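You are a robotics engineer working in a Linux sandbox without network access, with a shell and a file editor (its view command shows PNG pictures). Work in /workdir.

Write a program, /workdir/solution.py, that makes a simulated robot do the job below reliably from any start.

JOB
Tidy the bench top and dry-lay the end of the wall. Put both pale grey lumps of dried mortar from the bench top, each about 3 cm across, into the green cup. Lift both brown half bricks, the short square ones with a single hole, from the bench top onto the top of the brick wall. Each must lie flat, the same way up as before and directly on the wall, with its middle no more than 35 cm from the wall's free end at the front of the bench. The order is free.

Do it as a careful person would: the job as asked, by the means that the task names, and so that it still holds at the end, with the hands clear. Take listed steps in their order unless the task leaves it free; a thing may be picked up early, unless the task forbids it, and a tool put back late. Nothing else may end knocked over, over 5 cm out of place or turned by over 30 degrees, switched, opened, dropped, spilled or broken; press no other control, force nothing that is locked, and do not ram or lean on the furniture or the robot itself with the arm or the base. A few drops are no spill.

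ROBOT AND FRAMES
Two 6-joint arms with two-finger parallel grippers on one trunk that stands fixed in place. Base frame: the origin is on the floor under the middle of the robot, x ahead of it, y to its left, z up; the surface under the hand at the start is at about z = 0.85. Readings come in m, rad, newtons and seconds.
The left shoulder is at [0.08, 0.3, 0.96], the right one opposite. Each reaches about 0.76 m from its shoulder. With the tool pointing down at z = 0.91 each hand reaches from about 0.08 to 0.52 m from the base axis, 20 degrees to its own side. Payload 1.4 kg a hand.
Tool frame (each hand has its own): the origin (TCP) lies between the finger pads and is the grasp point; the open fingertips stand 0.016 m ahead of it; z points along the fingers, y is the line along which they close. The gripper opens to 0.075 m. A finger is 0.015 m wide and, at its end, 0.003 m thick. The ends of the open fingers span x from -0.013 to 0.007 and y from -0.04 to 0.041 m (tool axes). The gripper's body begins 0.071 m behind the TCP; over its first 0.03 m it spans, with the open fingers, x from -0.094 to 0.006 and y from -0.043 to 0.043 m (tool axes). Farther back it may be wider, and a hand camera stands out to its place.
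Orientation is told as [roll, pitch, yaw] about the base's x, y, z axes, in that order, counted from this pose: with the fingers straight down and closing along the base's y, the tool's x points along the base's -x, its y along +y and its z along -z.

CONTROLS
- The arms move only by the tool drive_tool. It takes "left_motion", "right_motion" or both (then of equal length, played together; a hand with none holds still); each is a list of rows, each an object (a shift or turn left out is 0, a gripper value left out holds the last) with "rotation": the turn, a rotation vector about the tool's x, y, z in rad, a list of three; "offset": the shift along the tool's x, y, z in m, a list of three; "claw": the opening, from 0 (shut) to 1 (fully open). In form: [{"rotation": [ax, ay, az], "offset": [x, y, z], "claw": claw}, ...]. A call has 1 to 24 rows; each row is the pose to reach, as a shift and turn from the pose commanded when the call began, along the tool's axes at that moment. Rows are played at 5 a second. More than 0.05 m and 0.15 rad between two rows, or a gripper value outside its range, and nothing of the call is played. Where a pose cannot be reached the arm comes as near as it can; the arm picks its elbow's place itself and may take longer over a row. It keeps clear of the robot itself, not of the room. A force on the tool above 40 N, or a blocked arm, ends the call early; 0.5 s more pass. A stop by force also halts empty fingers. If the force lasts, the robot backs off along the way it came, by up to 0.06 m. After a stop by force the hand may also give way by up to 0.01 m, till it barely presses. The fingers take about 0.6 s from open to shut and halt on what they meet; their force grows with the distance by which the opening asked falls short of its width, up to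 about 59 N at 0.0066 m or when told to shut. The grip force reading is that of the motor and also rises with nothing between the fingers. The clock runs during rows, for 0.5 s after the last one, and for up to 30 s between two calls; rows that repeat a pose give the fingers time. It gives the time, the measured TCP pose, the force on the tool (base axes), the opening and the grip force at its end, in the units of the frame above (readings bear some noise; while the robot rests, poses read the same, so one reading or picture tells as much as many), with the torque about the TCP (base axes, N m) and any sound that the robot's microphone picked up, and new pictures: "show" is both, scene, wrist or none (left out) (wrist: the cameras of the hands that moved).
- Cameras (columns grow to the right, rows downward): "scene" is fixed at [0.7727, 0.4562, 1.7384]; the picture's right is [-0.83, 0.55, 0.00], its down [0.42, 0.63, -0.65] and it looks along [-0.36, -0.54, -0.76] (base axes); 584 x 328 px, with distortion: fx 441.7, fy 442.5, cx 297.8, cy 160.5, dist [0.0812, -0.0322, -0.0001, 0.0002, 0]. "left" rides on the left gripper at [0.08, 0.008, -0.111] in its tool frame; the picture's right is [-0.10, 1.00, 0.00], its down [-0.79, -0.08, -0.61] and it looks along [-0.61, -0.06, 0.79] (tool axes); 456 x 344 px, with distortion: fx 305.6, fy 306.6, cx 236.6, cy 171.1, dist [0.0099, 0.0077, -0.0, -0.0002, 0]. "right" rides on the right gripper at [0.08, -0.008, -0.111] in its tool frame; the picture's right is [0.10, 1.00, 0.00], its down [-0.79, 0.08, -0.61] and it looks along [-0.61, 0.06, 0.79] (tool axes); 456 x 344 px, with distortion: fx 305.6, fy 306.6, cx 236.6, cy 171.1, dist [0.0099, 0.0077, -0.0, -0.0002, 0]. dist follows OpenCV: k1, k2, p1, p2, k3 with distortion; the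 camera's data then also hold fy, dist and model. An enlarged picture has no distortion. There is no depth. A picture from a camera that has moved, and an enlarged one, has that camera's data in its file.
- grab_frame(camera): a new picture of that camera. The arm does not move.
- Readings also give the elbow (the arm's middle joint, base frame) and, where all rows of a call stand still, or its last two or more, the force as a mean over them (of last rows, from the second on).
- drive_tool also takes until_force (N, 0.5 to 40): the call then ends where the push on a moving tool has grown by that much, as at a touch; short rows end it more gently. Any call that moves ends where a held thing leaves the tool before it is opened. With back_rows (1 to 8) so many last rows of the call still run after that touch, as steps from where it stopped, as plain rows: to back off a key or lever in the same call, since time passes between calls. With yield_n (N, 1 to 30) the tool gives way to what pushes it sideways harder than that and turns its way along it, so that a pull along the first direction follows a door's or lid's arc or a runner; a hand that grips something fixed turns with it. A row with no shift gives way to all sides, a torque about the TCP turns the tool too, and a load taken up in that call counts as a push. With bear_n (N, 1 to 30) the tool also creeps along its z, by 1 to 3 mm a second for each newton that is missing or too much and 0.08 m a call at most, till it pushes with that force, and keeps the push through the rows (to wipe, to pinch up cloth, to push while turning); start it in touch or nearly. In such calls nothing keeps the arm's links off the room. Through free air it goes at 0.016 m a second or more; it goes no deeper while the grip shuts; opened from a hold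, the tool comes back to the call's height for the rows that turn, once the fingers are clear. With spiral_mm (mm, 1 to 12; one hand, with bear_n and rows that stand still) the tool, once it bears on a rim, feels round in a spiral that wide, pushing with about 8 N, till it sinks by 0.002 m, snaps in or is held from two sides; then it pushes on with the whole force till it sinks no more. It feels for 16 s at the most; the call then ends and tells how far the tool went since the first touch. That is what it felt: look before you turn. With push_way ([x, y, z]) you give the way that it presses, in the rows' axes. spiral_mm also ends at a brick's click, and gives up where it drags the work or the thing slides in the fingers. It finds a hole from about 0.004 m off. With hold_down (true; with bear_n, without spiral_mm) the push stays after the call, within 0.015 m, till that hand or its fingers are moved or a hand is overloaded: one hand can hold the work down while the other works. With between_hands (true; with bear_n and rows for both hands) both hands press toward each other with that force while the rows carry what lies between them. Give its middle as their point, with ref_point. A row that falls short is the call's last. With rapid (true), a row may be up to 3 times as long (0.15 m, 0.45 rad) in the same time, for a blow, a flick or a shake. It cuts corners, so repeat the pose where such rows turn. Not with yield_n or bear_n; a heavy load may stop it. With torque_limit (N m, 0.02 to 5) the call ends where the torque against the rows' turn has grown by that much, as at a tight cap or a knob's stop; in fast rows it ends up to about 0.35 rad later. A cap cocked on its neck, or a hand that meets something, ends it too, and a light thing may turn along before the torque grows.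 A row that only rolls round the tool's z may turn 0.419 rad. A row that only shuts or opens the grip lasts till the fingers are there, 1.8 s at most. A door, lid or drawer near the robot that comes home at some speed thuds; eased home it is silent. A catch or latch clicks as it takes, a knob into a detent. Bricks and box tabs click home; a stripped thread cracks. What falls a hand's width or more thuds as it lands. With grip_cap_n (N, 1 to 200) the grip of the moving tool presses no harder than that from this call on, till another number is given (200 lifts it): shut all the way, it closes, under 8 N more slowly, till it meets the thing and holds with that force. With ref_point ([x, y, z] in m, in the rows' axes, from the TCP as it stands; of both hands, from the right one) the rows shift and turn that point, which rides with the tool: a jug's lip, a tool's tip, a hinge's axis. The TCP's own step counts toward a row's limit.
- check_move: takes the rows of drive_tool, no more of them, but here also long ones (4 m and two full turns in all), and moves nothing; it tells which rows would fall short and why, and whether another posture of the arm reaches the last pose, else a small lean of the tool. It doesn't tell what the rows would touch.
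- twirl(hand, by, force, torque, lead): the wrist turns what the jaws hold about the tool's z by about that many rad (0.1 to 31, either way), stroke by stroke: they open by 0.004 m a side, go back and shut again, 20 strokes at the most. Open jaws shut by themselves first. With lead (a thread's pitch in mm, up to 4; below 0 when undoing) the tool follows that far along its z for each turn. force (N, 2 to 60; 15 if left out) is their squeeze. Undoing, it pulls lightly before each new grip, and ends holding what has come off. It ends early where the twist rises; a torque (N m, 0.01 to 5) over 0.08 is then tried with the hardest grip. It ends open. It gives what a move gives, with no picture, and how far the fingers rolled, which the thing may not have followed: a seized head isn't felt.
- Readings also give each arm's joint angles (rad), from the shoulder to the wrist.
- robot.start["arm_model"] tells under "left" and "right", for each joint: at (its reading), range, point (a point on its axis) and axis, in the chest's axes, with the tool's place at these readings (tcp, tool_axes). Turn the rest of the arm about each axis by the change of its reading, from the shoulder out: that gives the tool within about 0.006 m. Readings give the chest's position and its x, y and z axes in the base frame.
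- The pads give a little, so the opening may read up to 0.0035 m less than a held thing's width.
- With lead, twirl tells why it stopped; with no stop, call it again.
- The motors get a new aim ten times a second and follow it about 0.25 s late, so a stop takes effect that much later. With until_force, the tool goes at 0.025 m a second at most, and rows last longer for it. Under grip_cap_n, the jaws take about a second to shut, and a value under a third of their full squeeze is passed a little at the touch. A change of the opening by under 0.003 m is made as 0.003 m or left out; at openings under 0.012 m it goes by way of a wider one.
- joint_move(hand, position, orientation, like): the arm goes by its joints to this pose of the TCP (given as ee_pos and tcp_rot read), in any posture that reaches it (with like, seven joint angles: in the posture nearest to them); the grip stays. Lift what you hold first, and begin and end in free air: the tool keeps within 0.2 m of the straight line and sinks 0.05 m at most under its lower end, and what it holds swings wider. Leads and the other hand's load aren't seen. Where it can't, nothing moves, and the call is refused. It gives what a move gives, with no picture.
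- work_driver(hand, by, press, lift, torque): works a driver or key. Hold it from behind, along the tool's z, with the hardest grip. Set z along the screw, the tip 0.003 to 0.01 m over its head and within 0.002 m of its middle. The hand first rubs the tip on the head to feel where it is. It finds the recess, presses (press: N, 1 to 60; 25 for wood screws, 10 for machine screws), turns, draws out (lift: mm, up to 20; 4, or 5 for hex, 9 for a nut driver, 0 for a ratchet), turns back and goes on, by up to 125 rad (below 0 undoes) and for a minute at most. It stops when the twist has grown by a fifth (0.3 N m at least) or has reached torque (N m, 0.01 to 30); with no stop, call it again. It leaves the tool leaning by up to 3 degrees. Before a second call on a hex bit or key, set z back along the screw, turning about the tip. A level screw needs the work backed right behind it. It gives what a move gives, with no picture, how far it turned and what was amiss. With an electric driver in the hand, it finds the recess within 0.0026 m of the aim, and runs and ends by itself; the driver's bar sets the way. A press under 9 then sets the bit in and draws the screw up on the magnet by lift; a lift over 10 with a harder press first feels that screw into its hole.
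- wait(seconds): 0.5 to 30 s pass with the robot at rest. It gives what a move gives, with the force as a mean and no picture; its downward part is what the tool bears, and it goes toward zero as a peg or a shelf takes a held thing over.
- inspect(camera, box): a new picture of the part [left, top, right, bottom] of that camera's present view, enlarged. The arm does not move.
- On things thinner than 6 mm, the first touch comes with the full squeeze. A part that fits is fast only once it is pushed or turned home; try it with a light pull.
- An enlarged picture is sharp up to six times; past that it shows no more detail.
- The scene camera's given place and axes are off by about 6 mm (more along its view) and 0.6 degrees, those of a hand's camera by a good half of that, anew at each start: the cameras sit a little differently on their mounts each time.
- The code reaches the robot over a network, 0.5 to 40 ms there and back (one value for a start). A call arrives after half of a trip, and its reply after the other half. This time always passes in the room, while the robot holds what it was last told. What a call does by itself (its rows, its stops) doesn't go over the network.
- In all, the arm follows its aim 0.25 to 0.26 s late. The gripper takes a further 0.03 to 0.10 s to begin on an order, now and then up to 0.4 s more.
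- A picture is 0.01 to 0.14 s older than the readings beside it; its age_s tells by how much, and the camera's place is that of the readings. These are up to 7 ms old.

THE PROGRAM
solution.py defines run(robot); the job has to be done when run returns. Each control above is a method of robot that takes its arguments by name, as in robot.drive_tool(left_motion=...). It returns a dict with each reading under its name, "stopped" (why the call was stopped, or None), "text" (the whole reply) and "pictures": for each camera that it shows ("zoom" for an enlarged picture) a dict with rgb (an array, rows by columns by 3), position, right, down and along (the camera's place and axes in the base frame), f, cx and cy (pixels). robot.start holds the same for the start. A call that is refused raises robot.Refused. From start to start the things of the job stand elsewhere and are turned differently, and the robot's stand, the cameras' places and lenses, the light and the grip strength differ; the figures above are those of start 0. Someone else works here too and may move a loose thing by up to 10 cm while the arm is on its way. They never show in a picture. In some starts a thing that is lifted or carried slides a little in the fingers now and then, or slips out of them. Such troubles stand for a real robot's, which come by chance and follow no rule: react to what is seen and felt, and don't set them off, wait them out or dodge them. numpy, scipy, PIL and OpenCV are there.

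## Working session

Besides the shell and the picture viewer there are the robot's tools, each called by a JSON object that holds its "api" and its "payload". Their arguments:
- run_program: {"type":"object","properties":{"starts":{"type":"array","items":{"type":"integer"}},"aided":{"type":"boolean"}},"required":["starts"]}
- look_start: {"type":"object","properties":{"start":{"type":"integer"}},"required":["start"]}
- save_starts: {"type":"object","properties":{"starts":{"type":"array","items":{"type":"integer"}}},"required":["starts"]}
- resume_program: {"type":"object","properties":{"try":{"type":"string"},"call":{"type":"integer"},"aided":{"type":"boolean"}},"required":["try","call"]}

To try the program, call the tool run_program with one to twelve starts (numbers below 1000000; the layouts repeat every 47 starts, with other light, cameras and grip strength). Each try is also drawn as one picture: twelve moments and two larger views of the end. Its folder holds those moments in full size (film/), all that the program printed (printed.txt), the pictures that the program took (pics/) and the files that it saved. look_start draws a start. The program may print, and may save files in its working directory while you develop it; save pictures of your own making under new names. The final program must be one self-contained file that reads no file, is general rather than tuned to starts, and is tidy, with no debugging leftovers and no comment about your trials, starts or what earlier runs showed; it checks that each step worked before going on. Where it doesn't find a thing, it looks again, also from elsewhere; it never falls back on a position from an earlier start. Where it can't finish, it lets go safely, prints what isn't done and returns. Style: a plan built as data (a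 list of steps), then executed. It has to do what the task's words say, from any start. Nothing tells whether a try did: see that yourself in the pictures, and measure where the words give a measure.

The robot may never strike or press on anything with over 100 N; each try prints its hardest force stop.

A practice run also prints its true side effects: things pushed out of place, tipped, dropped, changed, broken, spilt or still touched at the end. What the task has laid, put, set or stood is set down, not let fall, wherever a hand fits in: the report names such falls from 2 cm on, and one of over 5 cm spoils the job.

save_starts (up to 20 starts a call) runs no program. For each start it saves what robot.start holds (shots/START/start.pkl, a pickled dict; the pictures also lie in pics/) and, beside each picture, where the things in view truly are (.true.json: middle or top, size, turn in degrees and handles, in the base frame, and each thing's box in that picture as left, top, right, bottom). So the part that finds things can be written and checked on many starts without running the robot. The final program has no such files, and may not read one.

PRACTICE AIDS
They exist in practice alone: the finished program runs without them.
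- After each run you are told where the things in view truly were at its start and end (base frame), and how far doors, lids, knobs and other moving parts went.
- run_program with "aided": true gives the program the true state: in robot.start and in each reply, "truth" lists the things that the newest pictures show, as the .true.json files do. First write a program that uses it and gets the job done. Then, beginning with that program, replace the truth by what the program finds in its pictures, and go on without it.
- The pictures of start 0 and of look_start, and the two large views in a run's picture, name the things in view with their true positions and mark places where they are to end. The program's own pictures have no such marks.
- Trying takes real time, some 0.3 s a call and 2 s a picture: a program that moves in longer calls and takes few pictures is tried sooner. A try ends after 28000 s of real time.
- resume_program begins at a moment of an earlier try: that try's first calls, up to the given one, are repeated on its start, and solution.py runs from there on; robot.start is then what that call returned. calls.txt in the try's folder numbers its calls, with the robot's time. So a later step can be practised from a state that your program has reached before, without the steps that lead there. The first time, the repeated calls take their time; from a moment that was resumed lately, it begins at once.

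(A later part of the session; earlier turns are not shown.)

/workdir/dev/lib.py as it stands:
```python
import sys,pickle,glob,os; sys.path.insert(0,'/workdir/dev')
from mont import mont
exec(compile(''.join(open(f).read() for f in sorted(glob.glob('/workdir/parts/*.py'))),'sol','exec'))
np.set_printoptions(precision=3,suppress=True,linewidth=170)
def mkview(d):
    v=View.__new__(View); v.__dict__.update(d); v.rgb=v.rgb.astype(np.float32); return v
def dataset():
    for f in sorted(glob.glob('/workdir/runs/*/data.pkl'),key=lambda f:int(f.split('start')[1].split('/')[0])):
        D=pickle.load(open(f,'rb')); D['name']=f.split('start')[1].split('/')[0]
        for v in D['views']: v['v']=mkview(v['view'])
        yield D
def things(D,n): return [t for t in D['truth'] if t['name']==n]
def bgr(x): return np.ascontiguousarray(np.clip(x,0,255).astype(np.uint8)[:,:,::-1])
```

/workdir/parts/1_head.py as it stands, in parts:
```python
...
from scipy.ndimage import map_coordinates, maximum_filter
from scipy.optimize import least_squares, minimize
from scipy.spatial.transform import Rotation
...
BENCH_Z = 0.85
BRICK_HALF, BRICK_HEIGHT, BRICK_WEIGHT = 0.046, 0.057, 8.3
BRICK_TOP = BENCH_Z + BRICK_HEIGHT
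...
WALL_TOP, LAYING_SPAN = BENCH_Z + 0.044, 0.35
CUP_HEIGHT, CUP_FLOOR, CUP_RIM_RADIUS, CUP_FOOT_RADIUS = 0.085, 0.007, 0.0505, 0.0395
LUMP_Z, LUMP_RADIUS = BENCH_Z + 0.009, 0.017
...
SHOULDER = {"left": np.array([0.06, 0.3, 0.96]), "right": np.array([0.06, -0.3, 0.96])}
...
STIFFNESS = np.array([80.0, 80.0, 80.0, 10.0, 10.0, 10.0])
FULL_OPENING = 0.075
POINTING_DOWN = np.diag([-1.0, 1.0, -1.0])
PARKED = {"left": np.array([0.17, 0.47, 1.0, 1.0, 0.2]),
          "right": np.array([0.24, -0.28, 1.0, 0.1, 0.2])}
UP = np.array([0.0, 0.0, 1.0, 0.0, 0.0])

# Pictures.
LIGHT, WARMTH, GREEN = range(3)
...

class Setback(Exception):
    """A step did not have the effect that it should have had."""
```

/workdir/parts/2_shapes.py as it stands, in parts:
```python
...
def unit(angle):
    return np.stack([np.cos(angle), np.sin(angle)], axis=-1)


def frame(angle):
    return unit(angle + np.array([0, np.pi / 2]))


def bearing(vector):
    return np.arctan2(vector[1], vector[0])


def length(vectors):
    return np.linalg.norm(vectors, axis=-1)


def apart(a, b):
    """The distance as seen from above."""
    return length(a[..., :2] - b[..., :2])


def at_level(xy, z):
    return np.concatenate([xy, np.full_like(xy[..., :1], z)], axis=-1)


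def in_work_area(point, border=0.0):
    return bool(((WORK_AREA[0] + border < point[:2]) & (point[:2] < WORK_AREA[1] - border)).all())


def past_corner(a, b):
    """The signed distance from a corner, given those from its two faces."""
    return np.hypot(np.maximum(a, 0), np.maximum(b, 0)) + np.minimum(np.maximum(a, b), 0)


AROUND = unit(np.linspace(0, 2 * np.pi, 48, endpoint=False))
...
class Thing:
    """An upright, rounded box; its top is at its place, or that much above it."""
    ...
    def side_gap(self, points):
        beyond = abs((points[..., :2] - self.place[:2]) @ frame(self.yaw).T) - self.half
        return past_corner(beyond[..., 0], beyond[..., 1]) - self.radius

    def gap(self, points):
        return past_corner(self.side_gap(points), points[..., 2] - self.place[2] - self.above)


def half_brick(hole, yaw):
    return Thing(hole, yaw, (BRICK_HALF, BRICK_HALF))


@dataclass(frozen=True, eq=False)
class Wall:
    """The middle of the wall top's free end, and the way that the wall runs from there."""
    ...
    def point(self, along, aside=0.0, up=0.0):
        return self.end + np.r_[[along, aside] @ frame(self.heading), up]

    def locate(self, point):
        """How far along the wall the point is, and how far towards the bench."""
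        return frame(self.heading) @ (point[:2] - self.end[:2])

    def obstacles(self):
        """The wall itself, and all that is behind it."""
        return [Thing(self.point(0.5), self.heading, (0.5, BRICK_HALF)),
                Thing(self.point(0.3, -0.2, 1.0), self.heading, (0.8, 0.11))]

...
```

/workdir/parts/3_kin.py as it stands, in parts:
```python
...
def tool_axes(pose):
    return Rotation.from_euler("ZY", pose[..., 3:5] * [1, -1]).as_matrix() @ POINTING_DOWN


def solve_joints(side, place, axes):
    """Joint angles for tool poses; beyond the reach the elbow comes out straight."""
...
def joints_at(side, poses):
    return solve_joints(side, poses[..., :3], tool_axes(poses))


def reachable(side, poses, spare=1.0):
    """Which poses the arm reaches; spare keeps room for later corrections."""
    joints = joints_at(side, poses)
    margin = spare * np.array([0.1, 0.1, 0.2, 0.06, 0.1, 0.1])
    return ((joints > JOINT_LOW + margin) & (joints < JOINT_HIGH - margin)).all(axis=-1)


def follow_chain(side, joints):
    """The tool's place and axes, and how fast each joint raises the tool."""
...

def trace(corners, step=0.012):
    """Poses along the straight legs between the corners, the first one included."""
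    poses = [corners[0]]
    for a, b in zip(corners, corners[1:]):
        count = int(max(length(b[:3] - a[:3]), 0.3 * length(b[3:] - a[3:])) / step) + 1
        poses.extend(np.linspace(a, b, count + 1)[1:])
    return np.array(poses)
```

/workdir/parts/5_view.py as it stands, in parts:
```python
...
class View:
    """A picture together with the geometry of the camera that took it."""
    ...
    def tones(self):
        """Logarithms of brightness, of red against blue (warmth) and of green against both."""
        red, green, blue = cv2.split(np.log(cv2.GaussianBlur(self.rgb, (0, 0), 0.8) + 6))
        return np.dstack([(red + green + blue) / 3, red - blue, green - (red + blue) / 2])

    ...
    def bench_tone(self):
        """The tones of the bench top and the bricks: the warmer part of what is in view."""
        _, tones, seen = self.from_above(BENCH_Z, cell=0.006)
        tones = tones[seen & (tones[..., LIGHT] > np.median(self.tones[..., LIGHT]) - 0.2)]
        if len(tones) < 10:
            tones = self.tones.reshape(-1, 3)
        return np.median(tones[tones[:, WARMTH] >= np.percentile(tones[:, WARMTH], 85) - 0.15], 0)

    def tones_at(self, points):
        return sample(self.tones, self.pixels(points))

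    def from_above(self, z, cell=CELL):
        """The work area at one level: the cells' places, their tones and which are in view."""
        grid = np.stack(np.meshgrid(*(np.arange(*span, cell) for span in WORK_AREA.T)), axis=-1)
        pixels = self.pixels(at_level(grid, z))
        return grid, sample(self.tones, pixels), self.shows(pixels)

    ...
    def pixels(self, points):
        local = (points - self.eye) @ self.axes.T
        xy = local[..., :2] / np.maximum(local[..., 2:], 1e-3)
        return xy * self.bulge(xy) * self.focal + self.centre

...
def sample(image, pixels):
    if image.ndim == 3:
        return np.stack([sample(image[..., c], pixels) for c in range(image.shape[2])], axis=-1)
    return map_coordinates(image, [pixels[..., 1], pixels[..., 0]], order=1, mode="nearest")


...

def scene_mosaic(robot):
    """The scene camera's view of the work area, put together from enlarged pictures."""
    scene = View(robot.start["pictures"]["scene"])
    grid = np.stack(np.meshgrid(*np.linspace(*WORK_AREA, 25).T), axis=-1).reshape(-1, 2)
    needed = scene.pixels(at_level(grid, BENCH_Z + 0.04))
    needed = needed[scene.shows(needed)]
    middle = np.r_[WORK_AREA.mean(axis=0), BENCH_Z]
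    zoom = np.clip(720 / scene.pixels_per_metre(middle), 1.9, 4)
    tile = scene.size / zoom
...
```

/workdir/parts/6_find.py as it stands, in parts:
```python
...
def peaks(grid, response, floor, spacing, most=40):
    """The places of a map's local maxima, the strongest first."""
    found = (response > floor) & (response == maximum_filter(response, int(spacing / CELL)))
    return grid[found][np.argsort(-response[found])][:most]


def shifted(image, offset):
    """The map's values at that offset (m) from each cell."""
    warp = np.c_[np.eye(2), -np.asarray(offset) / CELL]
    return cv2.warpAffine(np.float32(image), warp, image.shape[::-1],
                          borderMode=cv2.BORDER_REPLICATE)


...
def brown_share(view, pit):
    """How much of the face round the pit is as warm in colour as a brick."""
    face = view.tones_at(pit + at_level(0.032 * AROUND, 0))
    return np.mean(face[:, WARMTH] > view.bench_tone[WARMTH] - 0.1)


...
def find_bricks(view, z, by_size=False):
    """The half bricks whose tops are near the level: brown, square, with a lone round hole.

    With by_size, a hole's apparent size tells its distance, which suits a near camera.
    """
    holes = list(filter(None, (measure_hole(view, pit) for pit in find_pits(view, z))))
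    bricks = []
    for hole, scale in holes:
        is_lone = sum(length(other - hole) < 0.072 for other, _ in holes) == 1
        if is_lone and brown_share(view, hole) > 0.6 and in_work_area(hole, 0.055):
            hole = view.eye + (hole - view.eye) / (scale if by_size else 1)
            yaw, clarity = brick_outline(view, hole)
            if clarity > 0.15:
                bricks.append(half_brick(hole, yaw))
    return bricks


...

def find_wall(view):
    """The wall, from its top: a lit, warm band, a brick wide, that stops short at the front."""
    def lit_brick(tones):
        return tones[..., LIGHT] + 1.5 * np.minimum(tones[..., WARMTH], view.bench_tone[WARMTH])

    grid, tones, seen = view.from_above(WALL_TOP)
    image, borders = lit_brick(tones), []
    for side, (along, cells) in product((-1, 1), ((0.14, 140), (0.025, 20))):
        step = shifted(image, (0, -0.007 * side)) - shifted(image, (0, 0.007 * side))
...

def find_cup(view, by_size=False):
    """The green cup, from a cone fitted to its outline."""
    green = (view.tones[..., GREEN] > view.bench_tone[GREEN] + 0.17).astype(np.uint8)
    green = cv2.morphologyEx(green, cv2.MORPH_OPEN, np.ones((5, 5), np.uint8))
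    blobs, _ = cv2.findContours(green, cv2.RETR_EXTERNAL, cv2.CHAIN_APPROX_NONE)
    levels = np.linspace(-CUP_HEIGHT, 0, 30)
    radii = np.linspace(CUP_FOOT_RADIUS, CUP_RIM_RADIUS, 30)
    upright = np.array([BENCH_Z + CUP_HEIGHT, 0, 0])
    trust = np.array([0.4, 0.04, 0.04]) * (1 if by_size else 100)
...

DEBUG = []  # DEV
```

View /workdir/dev/m.png

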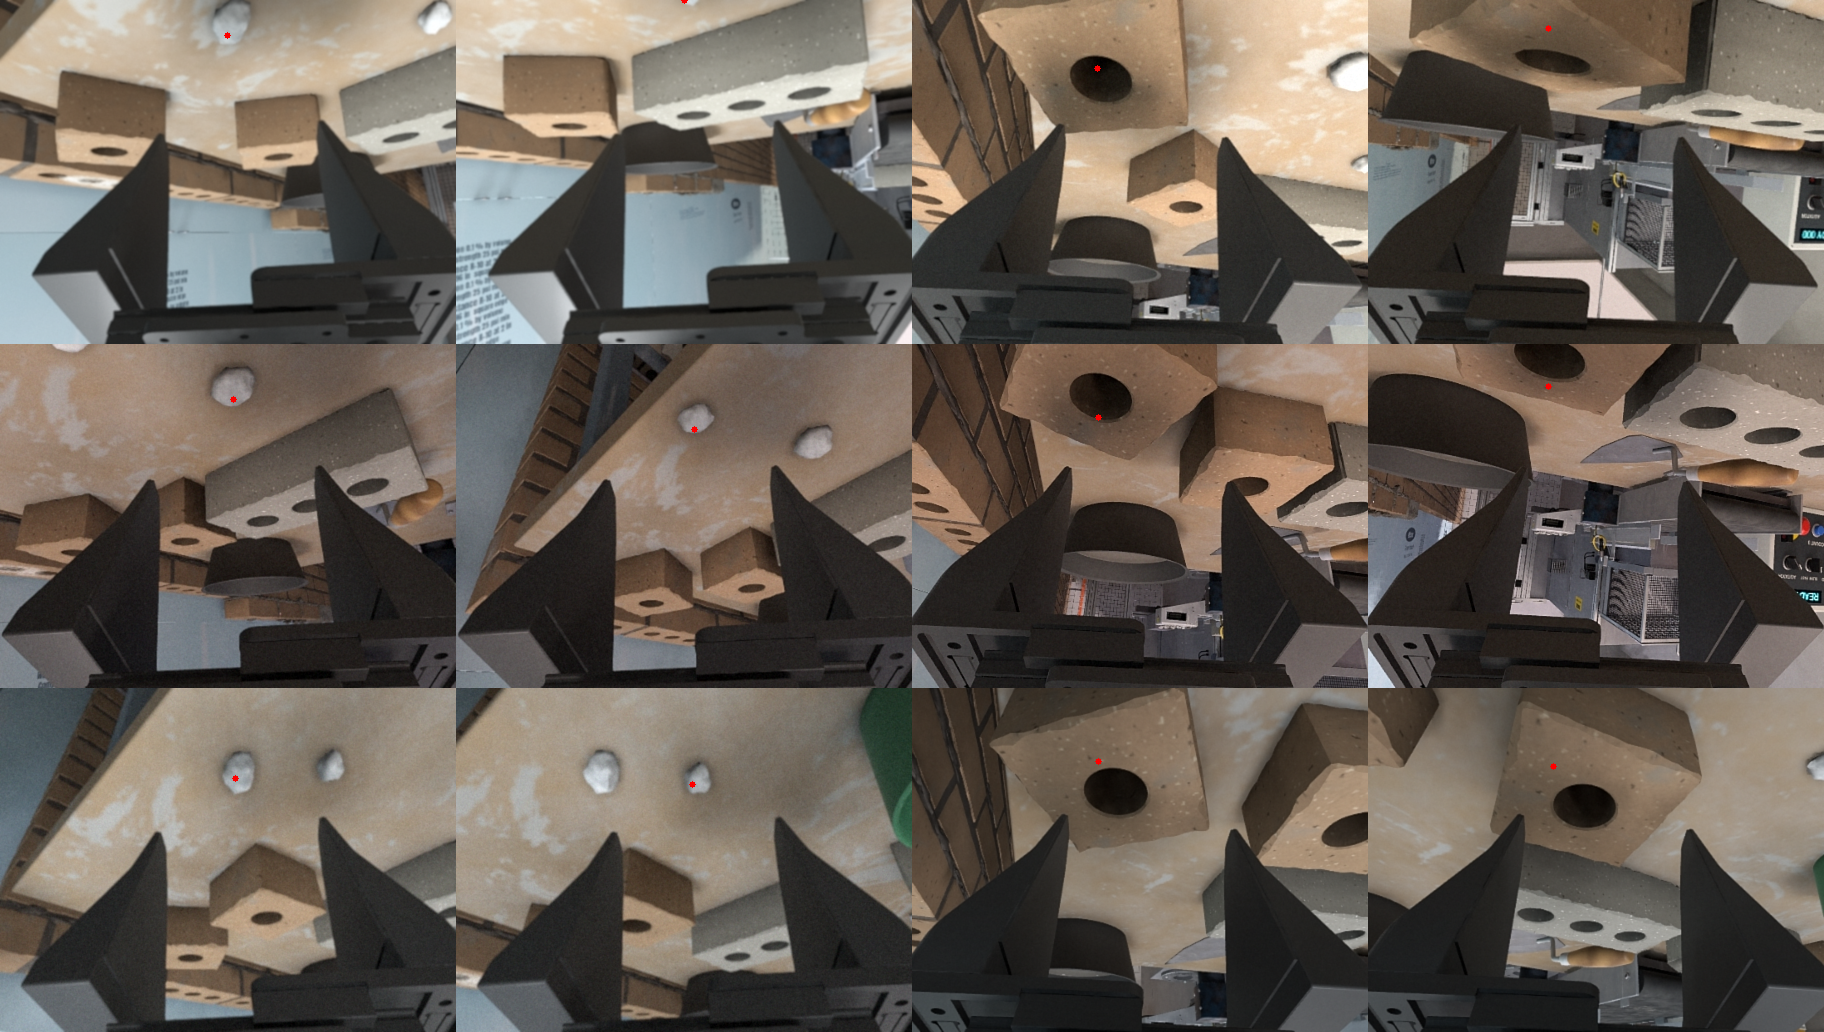

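```bash
cd /workdir && python3 - <<'EOF'
p='/workdir/parts/6_find.py'; s=open(p).read()
a=s.index('def find_wall'); b=s.index('def find_cup')
s=s[:a]+'''def lit_brick(view):
    """A picture that is brightest where a brick faces up."""
    warmth = np.minimum(view.tones[..., WARMTH], view.bench_tone[WARMTH])
    return view.tones[..., LIGHT] + 1.5 * warmth


def find_wall(view):
    """The wall, from its top: a lit, warm band, a brick wide, that stops short at the front."""
    grid, _, seen = view.from_above(WALL_TOP)
    image, borders = sample(lit_brick(view), view.pixels(at_level(grid, WALL_TOP))), []
    for side, (along, cells) in product((-1, 1), ((0.14, 140), (0.025, 20))):
        step = shifted(image, (0, -0.007 * side)) - shifted(image, (0, 0.007 * side))
        step = cv2.blur(np.clip(step, -0.3, 0.3) * seen, (cells, 1))
        borders.append(shifted(step, (along, side * BRICK_HALF)))
    across = cv2.blur(image, (1, 36))
    beyond = np.max([shifted(across, (-gap, 0)) for gap in (0.005, 0.015, 0.025, 0.035)], axis=0)
    borders.append(np.minimum(shifted(across, (0.005, 0)) - beyond, 0.3) * seen)
    warmth = cv2.blur(view.tones_at(at_level(grid, WALL_TOP))[..., WARMTH], (140, 36))
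    is_warm = shifted(warmth, (0.14, 0)) > view.bench_tone[WARMTH] - 0.15
    score = (np.min(borders, axis=0) + 0.1 * np.mean(borders, axis=0)) * is_warm
    for end in at_level(peaks(grid, score, 0.15, 0.03, most=1), WALL_TOP):
        return fit_wall(view, Wall(end, 0.0), [0.015, 0.015, 0.0001, 0.1, 0.0001])
    return None


def fit_wall(view, wall, leeway):
    """The wall fitted to its top's edges, within a leeway in x, y, z, heading and slope."""
    image = lit_brick(view)
    border = [(x, side * BRICK_HALF, 0, -side) for side in (-1, 1) for x in np.linspace(0, 0.28, 28)]
    border += [(0, y, 1, 0) for y in np.linspace(-0.04, 0.04, 20)]
    outline, inward = (at_level(half, 0) for half in np.hsplit(np.array(border), 2))
    insets = np.outer([1, -1], [0.0015, 0.004, 0.012, 0.022])
    probes = (outline + np.multiply.outer(insets, inward)).reshape(-1, 3)

    def misfit(guesses):
        turns = Rotation.from_euler("ZY", guesses[3:].T).as_matrix()
        points = guesses[:3].T[:, None] + probes @ turns.swapaxes(1, 2)
        inner, outer = np.hsplit(sample(image, view.pixels(points)), 2)
        return -np.tanh(3 * (inner - outer)).mean(axis=1)

    bounds = np.r_[wall.end, wall.heading, 0][:, None] + np.outer(leeway, [-1, 1])
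    fit = differential_evolution(misfit, bounds, strategy="randtobest1bin", popsize=40, maxiter=60,
                                 tol=0.002, seed=0, polish=False, vectorized=True, updating="deferred")
    note("wall fit", fit.x, fit.fun, fit.nit)  # DEV
    return Wall(fit.x[:3], fit.x[3]) if fit.fun < -0.45 else None


'''+s[b:]
s=s.replace('''        if is_lone and brown_share(view, hole) > 0.6 and in_work_area(hole, 0.055):
''','''        fits = by_size or abs(scale - 1) < 0.045
        if is_lone and fits and brown_share(view, hole) > 0.6 and in_work_area(hole, 0.055):
''')
s=s.replace('''DEBUG = []  # DEV
''','')
open(p,'w').write(s)

p='/workdir/parts/5_view.py'; s=open(p).read()
a=s.index('def at_level'); b=s.index('def scene_mosaic'); s=s[:a]+s[b:]
open(p,'w').write(s)

p='/workdir/parts/1_head.py'; s=open(p).read()
s=s.replace('import least_squares, minimize','import differential_evolution, least_squares')
s=s.replace('''# Pictures.''','''CAMERA_MOUNT, CAMERA_SLANT = np.array([0.08, 0.0, -0.111]), 0.66

# How the work is done (m, N).
SLOTS = (0.185, 0.06, 0.305)
PINCH_ASIDE, PINCH_OPENING, PINCH_WIDTHS = 0.029, 0.054, (0.023, 0.038)
LUMP_OPENING, LUMP_SQUEEZE, LUMP_WIDTHS = 0.062, 20, (0.009, 0.040)
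HOVER, CARRY_GAP, TRAVEL_Z = 0.045, 0.025, 1.0
LOOKOUTS = [("right", (0.30, -0.15, 1.10, 0.4, 0.3)), ("left", (0.30, 0.15, 1.10, -0.3, 0.3)),
            ("right", (0.30, -0.38, 1.10, -0.1, 0.3)), ("left", (0.30, 0.30, 1.10, 0.0, 0.2)),
            ("right", (0.46, -0.18, 1.06, 1.1, 0.35)), ("left", (0.46, 0.30, 1.06, -0.9, 0.35))]

# Pictures.''')
s=s.replace('''class Setback''','''DEBUG, NOTES = [], []  # DEV
def note(*a): NOTES.append(" ".join(str(np.round(x, 4)) if isinstance(x, (float, np.ndarray)) else str(x) for x in a))  # DEV
class Setback''')
open(p,'w').write(s)

p='/workdir/parts/2_shapes.py'; s=open(p).read()
s=s.replace('''self.above)


def half''','''self.above)

    def moved(self, shift):
        return replace(self, place=self.place + shift)


def half''')
open(p,'w').write(s)
EOF
cat > parts/4_arm.py <<'EOF'
# ---------------------------------------------------------------- one arm

class Arm:
    """Drives one soft arm: aims above the goal by the sag under a load and trims out the rest."""

    def __init__(self, robot, side):
        self.robot, self.side, self.reading = robot, side, robot.start
        self.load, self.taken_at = 0.0, None
        self.take_stock()

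    @property
    def place(self):
        return np.array(self.reading[self.side + "_ee_pos"])

    @property
    def axes(self):
        turn = Rotation.from_euler("xyz", self.reading[self.side + "_tcp_rot"])
        return turn.as_matrix() @ POINTING_DOWN

    @property
    def pose(self):
        _, pitch, yaw = self.reading[self.side + "_tcp_rot"]
        return np.r_[self.place, yaw, -pitch]

    @property
    def opening(self):
        return self.reading[self.side + "_grip_width"]

    def sag(self, joints, load):
        return load * follow_chain(self.side, joints)[2] / STIFFNESS

    def take_stock(self):
        """Start afresh from where the arm is."""
        joints = solve_joints(self.side, self.place, self.axes)
        self.command = joints + self.sag(joints, self.load)
        self.goal, self.trim = self.pose, np.zeros(6)

    def drive(self, rows, **options):
        self.reading = self.robot.drive_tool(**{self.side + "_motion": rows}, **options)
        note("   ", self.side, len(rows), "goal", self.goal, "miss", ((self.pose - self.goal) * 1000).round(), "w", self.opening, "F", self.reading[self.side + "_wrist_force"], self.reading["stopped"] or "", self.reading.get("sound") or "")  # DEV
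        if self.reading["stopped"]:
            reason = self.reading["stopped"]
            note(self.reading["text"])  # DEV
            self.reading = self.robot.wait(seconds=1.0)
            if self.opening < 0.008:
                self.load, self.taken_at = 0.0, None
            self.take_stock()
            raise Setback(f"the {self.side} arm was stopped: {reason}")
        if self.taken_at is not None and self.opening < 0.008:
            self.load, self.taken_at = 0.0, None
            self.take_stock()
            raise Setback(f"the {self.side} hand has lost what it held")

    def play(self, poses, load=None):
        """Pass through the poses, one a row, while the load changes evenly to the given one."""
        loads = np.linspace(self.load, self.load if load is None else load, len(poses) + 1)[1:]
        commands = [joints + self.sag(joints, weight) + self.trim
                    for joints, weight in zip(joints_at(self.side, poses), loads)]
        for first in range(0, len(poses), 24):
            origin, start_axes, _ = follow_chain(self.side, self.command)
            rows = []
            for command in commands[first:first + 24]:
                place, axes, _ = follow_chain(self.side, command)
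                turn = Rotation.from_matrix(start_axes.T @ axes)
                rows.append({"offset": ((place - origin) @ start_axes).tolist(),
                             "rotation": turn.as_rotvec().tolist()})
            last = first + len(rows) - 1
            self.command, self.goal, self.load = commands[last], poses[last], loads[last]
            self.drive(rows)

    def move(self, *corners, step=0.025):
        poses = trace([self.goal, *corners], step)
        self.play(np.vstack([poses[1:], poses[-1]]))

    def travel(self, pose):
        """Go to the pose, over the top of everything unless it is close by."""
        if pose_distance(self.goal, pose) < 0.025:
            self.move(pose, step=0.012)
        else:
            self.move(risen(self.side, self.goal), risen(self.side, pose), pose)

    def bear(self, load):
        """Take up a load or hand it over to its support, without moving."""
        if load != self.load:
            self.play(np.tile(self.goal, (8, 1)), load)

    def settle(self, within=0.002, rounds=6):
        """Trim the command until the tool is at its goal; gives the distance that is left."""
        for _ in range(rounds):
            if length(self.place - self.goal[:3]) < within:
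                break
            miss = joints_at(self.side, self.goal) - solve_joints(self.side, self.place, self.axes)
            self.trim = np.clip(self.trim + np.clip(miss, -0.03, 0.03), -0.05, 0.05)
            self.play(np.tile(self.goal, (2, 1)))
        return length(self.place - self.goal[:3])

    def touch_down(self, pose):
        """Lower the fingertips until they rest; gives how far above the pose that is."""
        self.move(pose + 0.008 * UP, step=0.008)
        for _ in range(8):
            before = self.place[2]
            self.move(self.goal - 0.006 * UP)
            if before - self.place[2] < 0.002 and self.place[2] - self.goal[2] > 0.006:
                return self.place[2] - pose[2]
        raise Setback("the fingertips did not meet the bench")

    def open(self, opening, force=200):
        claw = float(np.clip(opening / FULL_OPENING, 0, 1))
        self.drive([{"claw": claw}] * 3, grip_cap_n=force)

    def take(self, widths, force=200):
        self.open(0.0, force)
        if not widths[0] < self.opening < widths[1]:
            width = self.opening
            self.open(PINCH_OPENING)
            raise Setback(f"the fingers closed to {1000 * width:.0f} mm, which is no proper hold")
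        self.taken_at = self.goal

    def let_go(self, opening):
        self.bear(0.0)
        self.taken_at = None
        self.open(opening)

    def put_back(self):
        """Set down whatever is held where it was taken."""
        if self.taken_at is not None:
            self.travel(self.taken_at + CARRY_GAP * UP)
            self.move(self.taken_at - 0.004 * UP, step=0.006)
            self.let_go(PINCH_OPENING)

    def park(self):
        """Rise clear of the bench and fold the arm out of the scene camera's way."""
        parked = PARKED[self.side]
        if pose_distance(self.goal, parked) < 1e-6:
            return
        self.travel(parked)
        turn = Rotation.from_matrix(tool_axes(parked) @ POINTING_DOWN)
        self.reading = self.robot.joint_move(hand=self.side, position=parked[:3].tolist(),
                                             orientation=turn.as_euler("xyz").tolist())
        self.command, self.trim = joints_at(self.side, parked), np.zeros(6)

    def look(self):
        reply = self.robot.grab_frame(camera=self.side)
        note("look", [(t["name"], t.get("centre")) for t in reply.get("truth", []) if t["name"] in ("half brick", "mortar dropping", "mixing cup")])  # DEV
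        return View(reply["pictures"][self.side])


EOF
python3 - <<'EOF'
p='/workdir/parts/3_kin.py'; s=open(p).read()
a=s.index('def trace')
s=s[:a]+'''def pose_distance(a, b):
    return np.maximum(length((a - b)[..., :3]), 0.3 * length((a - b)[..., 3:]))


def trace(corners, step):
    """Poses along the straight legs between the corners, the first one included."""
    poses = [corners[0]]
    for a, b in zip(corners, corners[1:]):
        poses.extend(np.linspace(a, b, int(pose_distance(a, b) / step) + 2)[1:])
    return np.array(poses)


def risen(side, pose):
    """The pose raised for travel, leaning more or drawn in where the reach asks for it."""
    inward = np.r_[SHOULDER[side][:2] - pose[:2], 0, 0, 0]
    change = [0, 0, 0, 0, 1.0] if pose[4] < 0.3 else 0.2 * inward / length(inward)
    options = pose + UP * max(TRAVEL_Z - pose[2], 0) + np.outer(np.linspace(0, 1, 41), change)
    return options[np.argmax(reachable(side, options, spare=0.6))]


'''
open(p,'w').write(s)
EOF
cat > parts/7_plan.py <<'EOF'
# ---------------------------------------------------------------- choosing poses

def choices(*ranges):
    """One array for each range, which together run through all combinations."""
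    return [values.ravel() for values in np.meshgrid(*ranges)]


def hand_points(opening):
    """Points on the outside of the fingers, their rails and the camera, in tool axes."""
    fingers = [(x, side * (opening / 2 + 0.003 + 0.25 * back), 0.016 - back)
               for back in np.linspace(0, 0.072, 7) for side in (-1, 1)
               for x in np.linspace(0.006, -0.005 - 0.9 * back, 3)]
    rails = product((-0.094, -0.044, 0.006), (-0.043, 0, 0.043), (-0.06,))
    camera = product((0.069, 0.105), (-0.026, 0.026), (-0.101, -0.137))
    return np.array([*fingers, *rails, *camera])


def riding(poses, points):
    """Where points that are given in tool axes lie at each pose."""
    return poses[..., None, :3] + points @ tool_axes(poses).swapaxes(-1, -2)


def clearance(poses, points, obstacles):
    placed = riding(poses, points)
    return np.min([np.ones(len(poses))] + [thing.gap(placed).min(axis=1) for thing in obstacles], 0)


def workable(side, poses, rise=HOVER):
    return reachable(side, poses) & reachable(side, poses + rise * UP, spare=0.6)


def finger_poses(point, depth, heading, lean, aside=0.0):
    """Poses with the fingers that deep past the point's level, and centred on it at that level."""
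    cos, sin = np.cos(lean), np.sin(lean)
    drop = 0.016 * cos + 0.006 * sin - depth
    rear, front = (drop - 0.006 * sin) / cos, (drop + 0.0194 * sin) / (cos + 0.9 * sin)
    local = np.c_[0.45 * front - 0.0067, 0 * lean - aside, (rear + front) / 2]
    poses = np.c_[0 * local, heading + 0 * lean, lean]
    poses[:, :3] = point - np.einsum("nij,nj->ni", tool_axes(poses), local)
    return poses


def lookout_pose(side, point):
    """A pose at travelling height from which the hand's camera has the point well in view."""
    heading = bearing(point - SHOULDER[side])
    back, lean = choices(np.linspace(0, 0.3, 31), np.linspace(0.1, 0.7, 13))
    poses = np.c_[at_level(point[:2] - np.outer(back, unit(heading)), TRAVEL_Z), heading + 0 * lean, lean]
    eyes = riding(poses, CAMERA_MOUNT[None])[:, 0]
    slant = np.arctan2(apart(eyes, point), eyes[:, 2] - point[2])
    good = reachable(side, poses) & (slant > lean + CAMERA_SLANT - 0.2)
    if not good.any():
        raise Setback("the hand cannot get a view of it")
    return poses[good][np.argmin((back + 0.1 * lean)[good])]


def carry_route(corners, points, obstacles):
    """The lowest route by way of the corners on which the riding points clear the obstacles."""
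    first, last = corners[0], corners[-1]
    poses = trace(corners, 0.015)
    poses[:, 2] = first[2]
    placed = riding(poses, points)
    gone = np.r_[0, np.cumsum(pose_distance(poses[1:], poses[:-1]))]
    rise = np.r_[np.zeros(len(poses) - 1), last[2] - first[2]].clip(0)
    for thing in obstacles:
        gaps = thing.side_gap(placed)
        over = gaps < np.minimum(max(gaps[0].min() - 0.002, 0.002) + 0.3 * gone, 0.02)[:, None]
        rise = np.maximum(rise, (over * (thing.place[2] + thing.above - placed[..., 2])).max(axis=1))
    poses[:, 2] += CARRY_GAP + (rise - 1.5 * abs(gone[:, None] - gone)).max(axis=1)
    return np.vstack([first, poses, last])


def plan_brick(brick, spots, obstacles, favoured=None):
    """The cheapest route, from pinch to release, that takes the brick to one of the spots."""
    turn, aside, lean = choices(np.arange(-2, 2) * np.pi / 2, (-PINCH_ASIDE, PINCH_ASIDE),
                                np.linspace(0.15, 1.0, 18))
    depth = 0.02 - 0.022 * np.clip(lean - 0.78, 0, None)
    hand = hand_points(PINCH_OPENING)
    square = AROUND[::2] / abs(AROUND[::2]).max(axis=1, keepdims=True)
    foot = brick.place + at_level(BRICK_HALF * square @ frame(brick.yaw), -BRICK_HEIGHT)

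    def trouble(poses):
        room = clearance(poses, hand, obstacles)
        twist = np.clip(abs(joints_at("right", poses)[:, 4:]) - 0.6, 0, None).sum(axis=1)
        cost = 30 * np.clip(0.014 - room, 0, None) + 0.2 * twist
        return np.where(workable("right", poses) & (room > 0), cost, np.inf)

    takes = finger_poses(brick.place, depth, brick.yaw % (np.pi / 2) + turn, lean, aside)
    gives = [finger_poses(spot.place, depth, spot.yaw, lean, aside) for spot in spots]
    costs = trouble(takes) + 0.3 * abs(lean - 0.4) + np.clip(lean - 0.7, 0, None) - 0.5 * aside
    if favoured is not None:
        costs += np.minimum(length(takes[:, 3:] - favoured[3:]) + 4 * apart(takes, favoured), 0.2)
    costs = np.reshape([costs + trouble(poses) + 0.15 * rank / len(spots)
                        for rank, poses in enumerate(gives)], -1)
    best = Choice(np.inf, None)
    for index in np.argsort(costs)[:40]:
        if costs[index] >= best.cost:
            break
        take, give = takes[index % len(takes)], np.vstack(gives)[index]
        points = np.vstack([hand, (foot - take[:3]) @ tool_axes(take)])
        for away, beside in product([(0, 0), *(0.06 * AROUND[12:37:6])], (0.0, 0.11)):
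            corners = [take, take + [*away, 0, 0, 0], give + [0, beside, 0, 0, 0], give]
            route = carry_route(corners, points, obstacles)
            climb = route[:, 2].max() - max(take[2], give[2]) - CARRY_GAP
            detour = length(np.diff(route[:, :3], axis=0)).sum() - apart(take, give)
            cost = costs[index] + 3 * climb + 0.4 * detour
            if cost < best.cost and reachable("right", route, spare=0.5).all():
                best = Choice(cost, route)
    return best


def plan_lump(side, lump, obstacles, favoured=None):
    """The roomiest pose with the fingertips on the bench at either side of the lump."""
    turn, lean = choices(np.linspace(-1.6, 1.6, 33), np.linspace(0.0, 0.9, 19))
    heading = bearing(lump.place - SHOULDER[side]) + turn
    poses = finger_poses(lump.place, LUMP_Z - BENCH_Z, heading, lean)
    sight_line = np.linspace(0.3, 1, 5)[:, None] * CAMERA_MOUNT
    room = clearance(poses, np.vstack([hand_points(LUMP_OPENING), sight_line]), obstacles)
    costs = 30 * np.clip(0.022 - room, 0, None) + 0.3 * abs(lean - 0.3) + 0.08 * turn**2
    if favoured is not None:
        costs += np.minimum(0.5 * length(poses[:, 3:] - favoured[3:]), 0.15)
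    costs[~(workable(side, poses) & (room > -0.005))] = np.inf
    return Choice(costs.min(), poses[[costs.argmin()]])


def plan_cup(side, cup, width, filled, obstacles, favoured=None):
    """The pose that holds a lump just over the cup's floor, clear of its rim and of other lumps."""
    turn, lean, x, y = choices(np.linspace(-0.6, 0.6, 5), np.linspace(0.15, 0.9, 16),
                               *[np.linspace(-0.012, 0.012, 7)] * 2)
    spots = np.c_[x, y, 0 * x + CUP_FLOOR - CUP_HEIGHT + 0.009 + LUMP_Z - BENCH_Z]
    heading = bearing(cup.place - SHOULDER[side]) + turn
    poses = finger_poses(cup.place + spots, LUMP_Z - BENCH_Z, heading, lean)
    hand = hand_points(width + 0.012)
    placed = riding(poses, hand)
    room = past_corner(-cup.side_gap(placed), placed[..., 2] - cup.place[2])[:, :-8].min(axis=1)
    room = np.minimum(room, clearance(poses, hand, obstacles))
    costs = 30 * np.clip(0.012 - room, 0, None) + 0.08 * turn**2
    for spot in filled:
        costs += 8 * np.clip(0.025 - apart(spots, spot), 0, None)
    if not filled:
        costs -= 4 * np.hypot(x, y)
    if favoured is not None:
        costs += np.minimum(0.5 * length(poses[:, 3:] - favoured[3:]), 0.15)
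    costs[~(workable(side, poses, CUP_HEIGHT + 0.01) & (room > -0.012))] = np.inf
    note("cup room", room[costs.argmin()], spots[costs.argmin()])  # DEV
    return Choice(costs.min(), poses[[costs.argmin()]])


EOF
sed -i 's/^class Setback/Choice = namedtuple("Choice", "cost route")\n\n\nclass Setback/' parts/1_head.py
python3 -c "
import json
print(json.dumps(json.load(open('/workdir/shots/8/pics/000_scene.true.json')))[:2500])"
cat > dev/p1.py <<'EOF'
exec(open('/workdir/dev/lib.py').read())
import json,time
def world(s):
    T=[]
    for c in ('scene','left','right'):
        for t in json.load(open(f'/workdir/shots/{s}/pics/000_{c}.true.json'))['things']:
            if not any(t['name']==u['name'] and t.get('centre')==u.get('centre') for u in T): T.append(t)
    g=lambda n:[t for t in T if t['name']==n]
    w=g('brick wall top'); c=w[0]['top'] if w else [0.5,-0.391]
    W=Wall(np.array([c[0]-0.19,c[1],WALL_TOP]),0.0)
    B=[half_brick(np.r_[t['centre'][:2],BRICK_TOP],np.radians(t['yaw'])) for t in g('half brick')]
    L=[Thing(np.r_[t['centre'][:2],LUMP_Z],radius=LUMP_RADIUS,above=0.009) for t in g('mortar dropping')]
    C=[Thing(np.r_[t['centre'][:2],0.935],radius=CUP_RIM_RADIUS) for t in g('mixing cup')]
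    K=[Thing(np.r_[t['centre'][:2],0.85+t['size'][2]],np.radians(t['yaw']),(t['size'][0]/2,t['size'][1]/2)) for t in T if 'block' in t['name']]
    return W,B,L,C,K
if __name__=='__main__':
  for s in range(30):
    W,B,L,C,K=world(s); o=f'{s:2} '; laid=[]; t0=time.time(); B=list(B)
    while B:
        spots=[half_brick(W.point(a,0,BRICK_HEIGHT),0.0) for a in SLOTS]; spots=[p for p in spots if all(apart(p.place,l.place)>0.105 for l in laid)]
        P=[(plan_brick(b,spots,[x for x in B+L+C+K+laid+W.obstacles() if x is not b]),b) for b in B]
        p,b=min(P,key=lambda x:x[0].cost); B.remove(b)
        if p.route is None: o+=f' NONE {b.place[:2]} {np.degrees(b.yaw)%90:.0f}'; continue
        r=p.route; sp=min(spots,key=lambda q:apart(q.place,r[-1])); laid.append(sp)
        o+=f" | c{p.cost:.2f} h{np.degrees(r[0,3]):.0f} l{np.degrees(r[0,4]):.0f} s{W.locate(sp.place)[0]:.2f},{W.locate(r[-1])[1]:+.2f} up{r[:,2].max()-r[0,2]:.3f}"
    o+=f' t{time.time()-t0:.1f}'
    for l in L:
        p=plan_lump('left',l,[x for x in L+C+K if x is not l]); o+=f" | L c{p.cost:.2f} h{np.degrees(p.route[0,3]):.0f} l{np.degrees(p.route[0,4]):.0f}"
    for c in C:
        p=plan_cup('left',c,0.026,[],K); o+=f" | C c{p.cost:.2f} l{np.degrees(p.route[0,4]):.0f} {NOTES[-1][8:]}"
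    print(o)
EOF
python3 dev/p1.py
```

```text
{"time_s": 0.0, "things": [{"name": "mortar dropping", "centre": [0.54, -0.04, 0.86], "size": [0.034, 0.026, 0.02], "yaw": -80.0, "tilt": 0, "foot_top_z": [0.85, 0.87], "box": [279, 161, 288, 172]}, {"name": "mixing cup", "centre": [0.588, 0.268, 0.893], "size": [0.104, 0.101, 0.085], "yaw": 70.0, "tilt": 0, "foot_top_z": [0.85, 0.935], "box": [243, 238, 288, 289]}, {"name": "mortar dropping", "centre": [0.636, 0.073, 0.858], "size": [0.027, 0.021, 0.016], "yaw": -178.0, "tilt": 0, "foot_top_z": [0.85, 0.866], "box": [246, 198, 256, 206]}, {"name": "half brick", "centre": [0.556, -0.212, 0.878], "size": [0.092, 0.092, 0.057], "yaw": 116.0, "tilt": 0, "foot_top_z": [0.85, 0.907], "box": [257, 98, 296, 139]}, {"name": "brick wall top", "top": [0.65, -0.391, 0.894], "size": [0.092, 0.34], "yaw": -90.0}, {"name": "half brick", "centre": [0.708, -0.101, 0.878], "size": [0.092, 0.092, 0.057], "yaw": 149.0, "tilt": 0, "foot_top_z": [0.85, 0.907], "box": [204, 127, 249, 169]}, {"name": "mortared block", "centre": [0.743, 0.335, 0.887], "size": [0.194, 0.092, 0.074], "yaw": -88.0, "tilt": 0, "foot_top_z": [0.85, 0.924], "box": [173, 254, 224, 330]}, {"name": "concrete block", "centre": [0.743, 0.08, 0.878], "size": [0.194, 0.092, 0.057], "yaw": -87.0, "tilt": 0, "foot_top_z": [0.85, 0.907], "box": [188, 166, 229, 242]}]}
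 0  | c0.01 h9 l23 s0.18,+0.03 up0.069 | c0.09 h0 l34 s0.06,+0.03 up0.069 t0.2 | L c0.09 h-43 l34 | L c0.00 h-36 l17 | C c0.28 l20  0.0023 [ 0.004  0.    -0.06 ]
 1  | c0.01 h16 l23 s0.18,+0.03 up0.069 | c0.01 h0 l23 s0.06,+0.03 up0.069 t0.2 | L c0.00 h-39 l17 | L c0.00 h-34 l17 | C c0.27 l11  0.0027 [-0.004  0.    -0.06 ]
 2  | c0.04 h38 l26 s0.18,+0.03 up0.069 | c0.05 h4 l29 s0.06,+0.03 up0.069 t0.2 | L c0.07 h11 l23 | L c0.12 h-1 l37 | C c0.26 l11  0.0016 [-0.012  0.004 -0.06 ]
 3  | c0.06 h47 l32 s0.18,+0.03 up0.069 | c0.17 h2 l43 s0.06,+0.03 up0.069 t0.3 | L c0.02 h-47 l20 | L c0.17 h60 l23 | C c0.26 l11  0.0027 [-0.004  0.    -0.06 ]
 4  | c0.03 h-3 l26 s0.18,+0.03 up0.069 | c0.01 h58 l23 s0.06,+0.03 up0.069 t0.2 | L c0.00 h-36 l17 | L c0.06 h-1 l26 | C c0.26 l11  0.0027 [-0.004  0.    -0.06 ]
 5  | c0.05 h59 l23 s0.18,+0.03 up0.069 | c0.74 h0 l57 s0.06,+0.03 up0.069 t0.3 | L c0.05 h-29 l20 | L c0.03 h-32 l23 | C c0.30 l23  0.001 [ 0.008  0.    -0.06 ]
 6  | c0.02 h52 l23 s0.18,+0.03 up0.069 | c0.05 h41 l26 s0.06,+0.03 up0.069 t0.1 | L c0.03 h-3 l17 | L c0.02 h-2 l17 | C c0.26 l11  0.0027 [-0.004  0.    -0.06 ]
 7  | c0.10 h13 l40 s0.18,+0.03 up0.069 | c0.06 h34 l32 s0.06,+0.03 up0.069 t0.2 | L c0.00 h-21 l17 | L c0.11 h-3 l37 | C c0.27 l11  0.0016 [-0.012  0.    -0.06 ]
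 8  | c0.06 h26 l23 s0.06,+0.03 up0.069 NONE [ 0.708 -0.101] 59 t0.1 | L c0.08 h-35 l32 | L c0.11 h-22 l37 | C c0.33 l29  -0.0005 [ 0.012 -0.004 -0.06 ]
 9  | c0.07 h-18 l23 s0.06,+0.03 up0.069 | c0.36 h45 l40 s0.18,+0.03 up0.069 t0.1 | L c0.06 h-19 l29 | L c0.00 h-21 l17 | C c0.31 l26  -0.0001 [ 0.012  0.    -0.06 ]
10  | c0.01 h5 l23 s0.18,+0.03 up0.069 | c0.02 h4 l23 s0.06,+0.03 up0.069 t0.2 | L c0.01 h-26 l17 | L c0.00 h-28 l17 | C c0.26 l11  0.0016 [-0.012  0.004 -0.06 ]
11  | c0.01 h21 l23 s0.18,+0.03 up0.069 | c0.05 h80 l23 s0.06,+0.03 up0.069 t0.2 | L c0.05 h-81 l17 | L c0.05 h21 l17 | C c0.26 l11  0.0027 [-0.004  0.    -0.06 ]
12  | c0.01 h17 l23 s0.18,+0.03 up0.069 | c0.05 h16 l29 s0.06,+0.03 up0.069 t0.2 | L c0.03 h-47 l23 | L c0.10 h4 l32 | C c0.26 l11  0.0027 [-0.004  0.004 -0.06 ]
13  | c0.08 h22 l26 s0.06,+0.03 up0.069 NONE [ 0.6  -0.03] 0 t0.2 | L c0.06 h-38 l29 | L c0.06 h-23 l29 | C c0.30 l23  0.0009 [ 0.008  0.    -0.06 ]
14  | c0.01 h7 l23 s0.18,+0.03 up0.069 | c0.02 h-7 l23 s0.06,+0.03 up0.069 t0.2 | L c0.00 h-30 l17 | L c0.00 h-34 l17 | C c0.27 l20  0.0024 [ 0.004  0.    -0.06 ]
15  | c0.01 h3 l23 s0.18,+0.03 up0.069 | c0.16 h72 l37 s0.06,+0.03 up0.069 t0.3 | L c0.00 h-28 l17 | L c0.09 h-27 l34 | C c0.41 l34  -0.0034 [ 0.012 -0.008 -0.06 ]
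16  | c0.02 h58 l23 s0.18,+0.03 up0.069 | c0.02 h2 l23 s0.06,+0.03 up0.069 t0.4 | L c0.00 h-50 l17 | L c0.23 h-33 l9 | C c0.26 l11  0.0027 [-0.004  0.004 -0.06 ]
17  | c0.06 h-21 l32 s0.18,+0.03 up0.069 NONE [ 0.651 -0.131] 3 t0.3 | L c0.02 h-30 l20 | L c0.00 h-40 l17 | C c0.26 l11  0.0027 [-0.004  0.    -0.06 ]
18  | c0.01 h-16 l23 s0.18,+0.03 up0.069 | c0.02 h-5 l23 s0.06,+0.03 up0.069 t0.2 | L c0.00 h-30 l17 | L c0.02 h-30 l20 | C c0.26 l11  0.0027 [-0.004  0.    -0.06 ]
19  | c0.01 h16 l23 s0.18,+0.03 up0.069 | c0.05 h27 l29 s0.06,+0.03 up0.069 t0.2 | L c0.00 h-38 l17 | L c0.00 h-20 l17 | C c0.26 l11  0.0027 [-0.004  0.    -0.06 ]
20  | c0.01 h39 l23 s0.18,+0.03 up0.069 | c0.11 h69 l34 s0.06,+0.03 up0.069 t0.1 | L c0.00 h-39 l17 | L c0.08 h7 l29 | C c0.26 l11  0.0016 [-0.012  0.004 -0.06 ]
21  | c0.01 h34 l23 s0.18,+0.03 up0.069 | c0.02 h9 l23 s0.06,+0.03 up0.069 t0.2 | L c0.04 h2 l17 | L c0.02 h-0 l17 | C c0.26 l11  0.0027 [-0.004  0.    -0.06 ]
22  | c0.01 h5 l23 s0.18,+0.03 up0.069 | c0.05 h52 l29 s0.06,+0.03 up0.069 t0.2 | L c0.00 h-47 l17 | L c0.00 h-15 l17 | C c0.26 l11  0.0027 [-0.004  0.    -0.06 ]
23  | c0.03 h-29 l23 s0.18,+0.03 up0.069 | c0.01 h22 l23 s0.06,+0.03 up0.069 t0.2 | L c0.03 h-70 l17 | L c0.10 h35 l17 | C c0.26 l11  0.0027 [-0.004  0.    -0.06 ]
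24  | c0.06 h19 l23 s0.06,+0.03 up0.069 | c0.35 h31 l40 s0.18,+0.03 up0.069 t0.1 | L c0.00 h-19 l17 | L c0.07 h24 l23 | C c0.30 l23  0.001 [ 0.008  0.    -0.06 ]
25  | c0.10 h37 l40 s0.18,+0.03 up0.069 | c0.20 h73 l43 s0.06,+0.03 up0.069 t0.1 | L c0.05 h-41 l26 | L c0.03 h-21 l23 | C c0.27 l20  0.0024 [ 0.004  0.    -0.06 ]
26  | c0.10 h-17 l40 s0.18,+0.03 up0.069 NONE [0.613 0.022] 85 t0.2 | L c0.00 h-36 l17 | L c0.15 h28 l29 | C c0.27 l11  0.0026 [-0.004  0.    -0.06 ]
27  | c0.01 h47 l23 s0.18,+0.03 up0.069 | c0.03 h5 l23 s0.06,+0.03 up0.069 t0.2 | L c0.00 h-51 l17 | L c0.08 h12 l9 | C c0.26 l11  0.0027 [-0.004  0.004 -0.06 ]
28  | c0.01 h14 l23 s0.18,+0.03 up0.069 | c0.05 h-9 l26 s0.06,+0.03 up0.069 t0.4 | L c0.00 h-46 l17 | L c0.14 h35 l32 | C c0.27 l20  0.0023 [ 0.004  0.    -0.06 ]
29  | c0.01 h9 l23 s0.18,+0.03 up0.069 | c0.03 h75 l23 s0.06,+0.03 up0.069 t0.3 | L c0.03 h-10 l11 | L c0.01 h-9 l17 | C c0.27 l11  0.0025 [-0.004  0.    -0.06 ]
```

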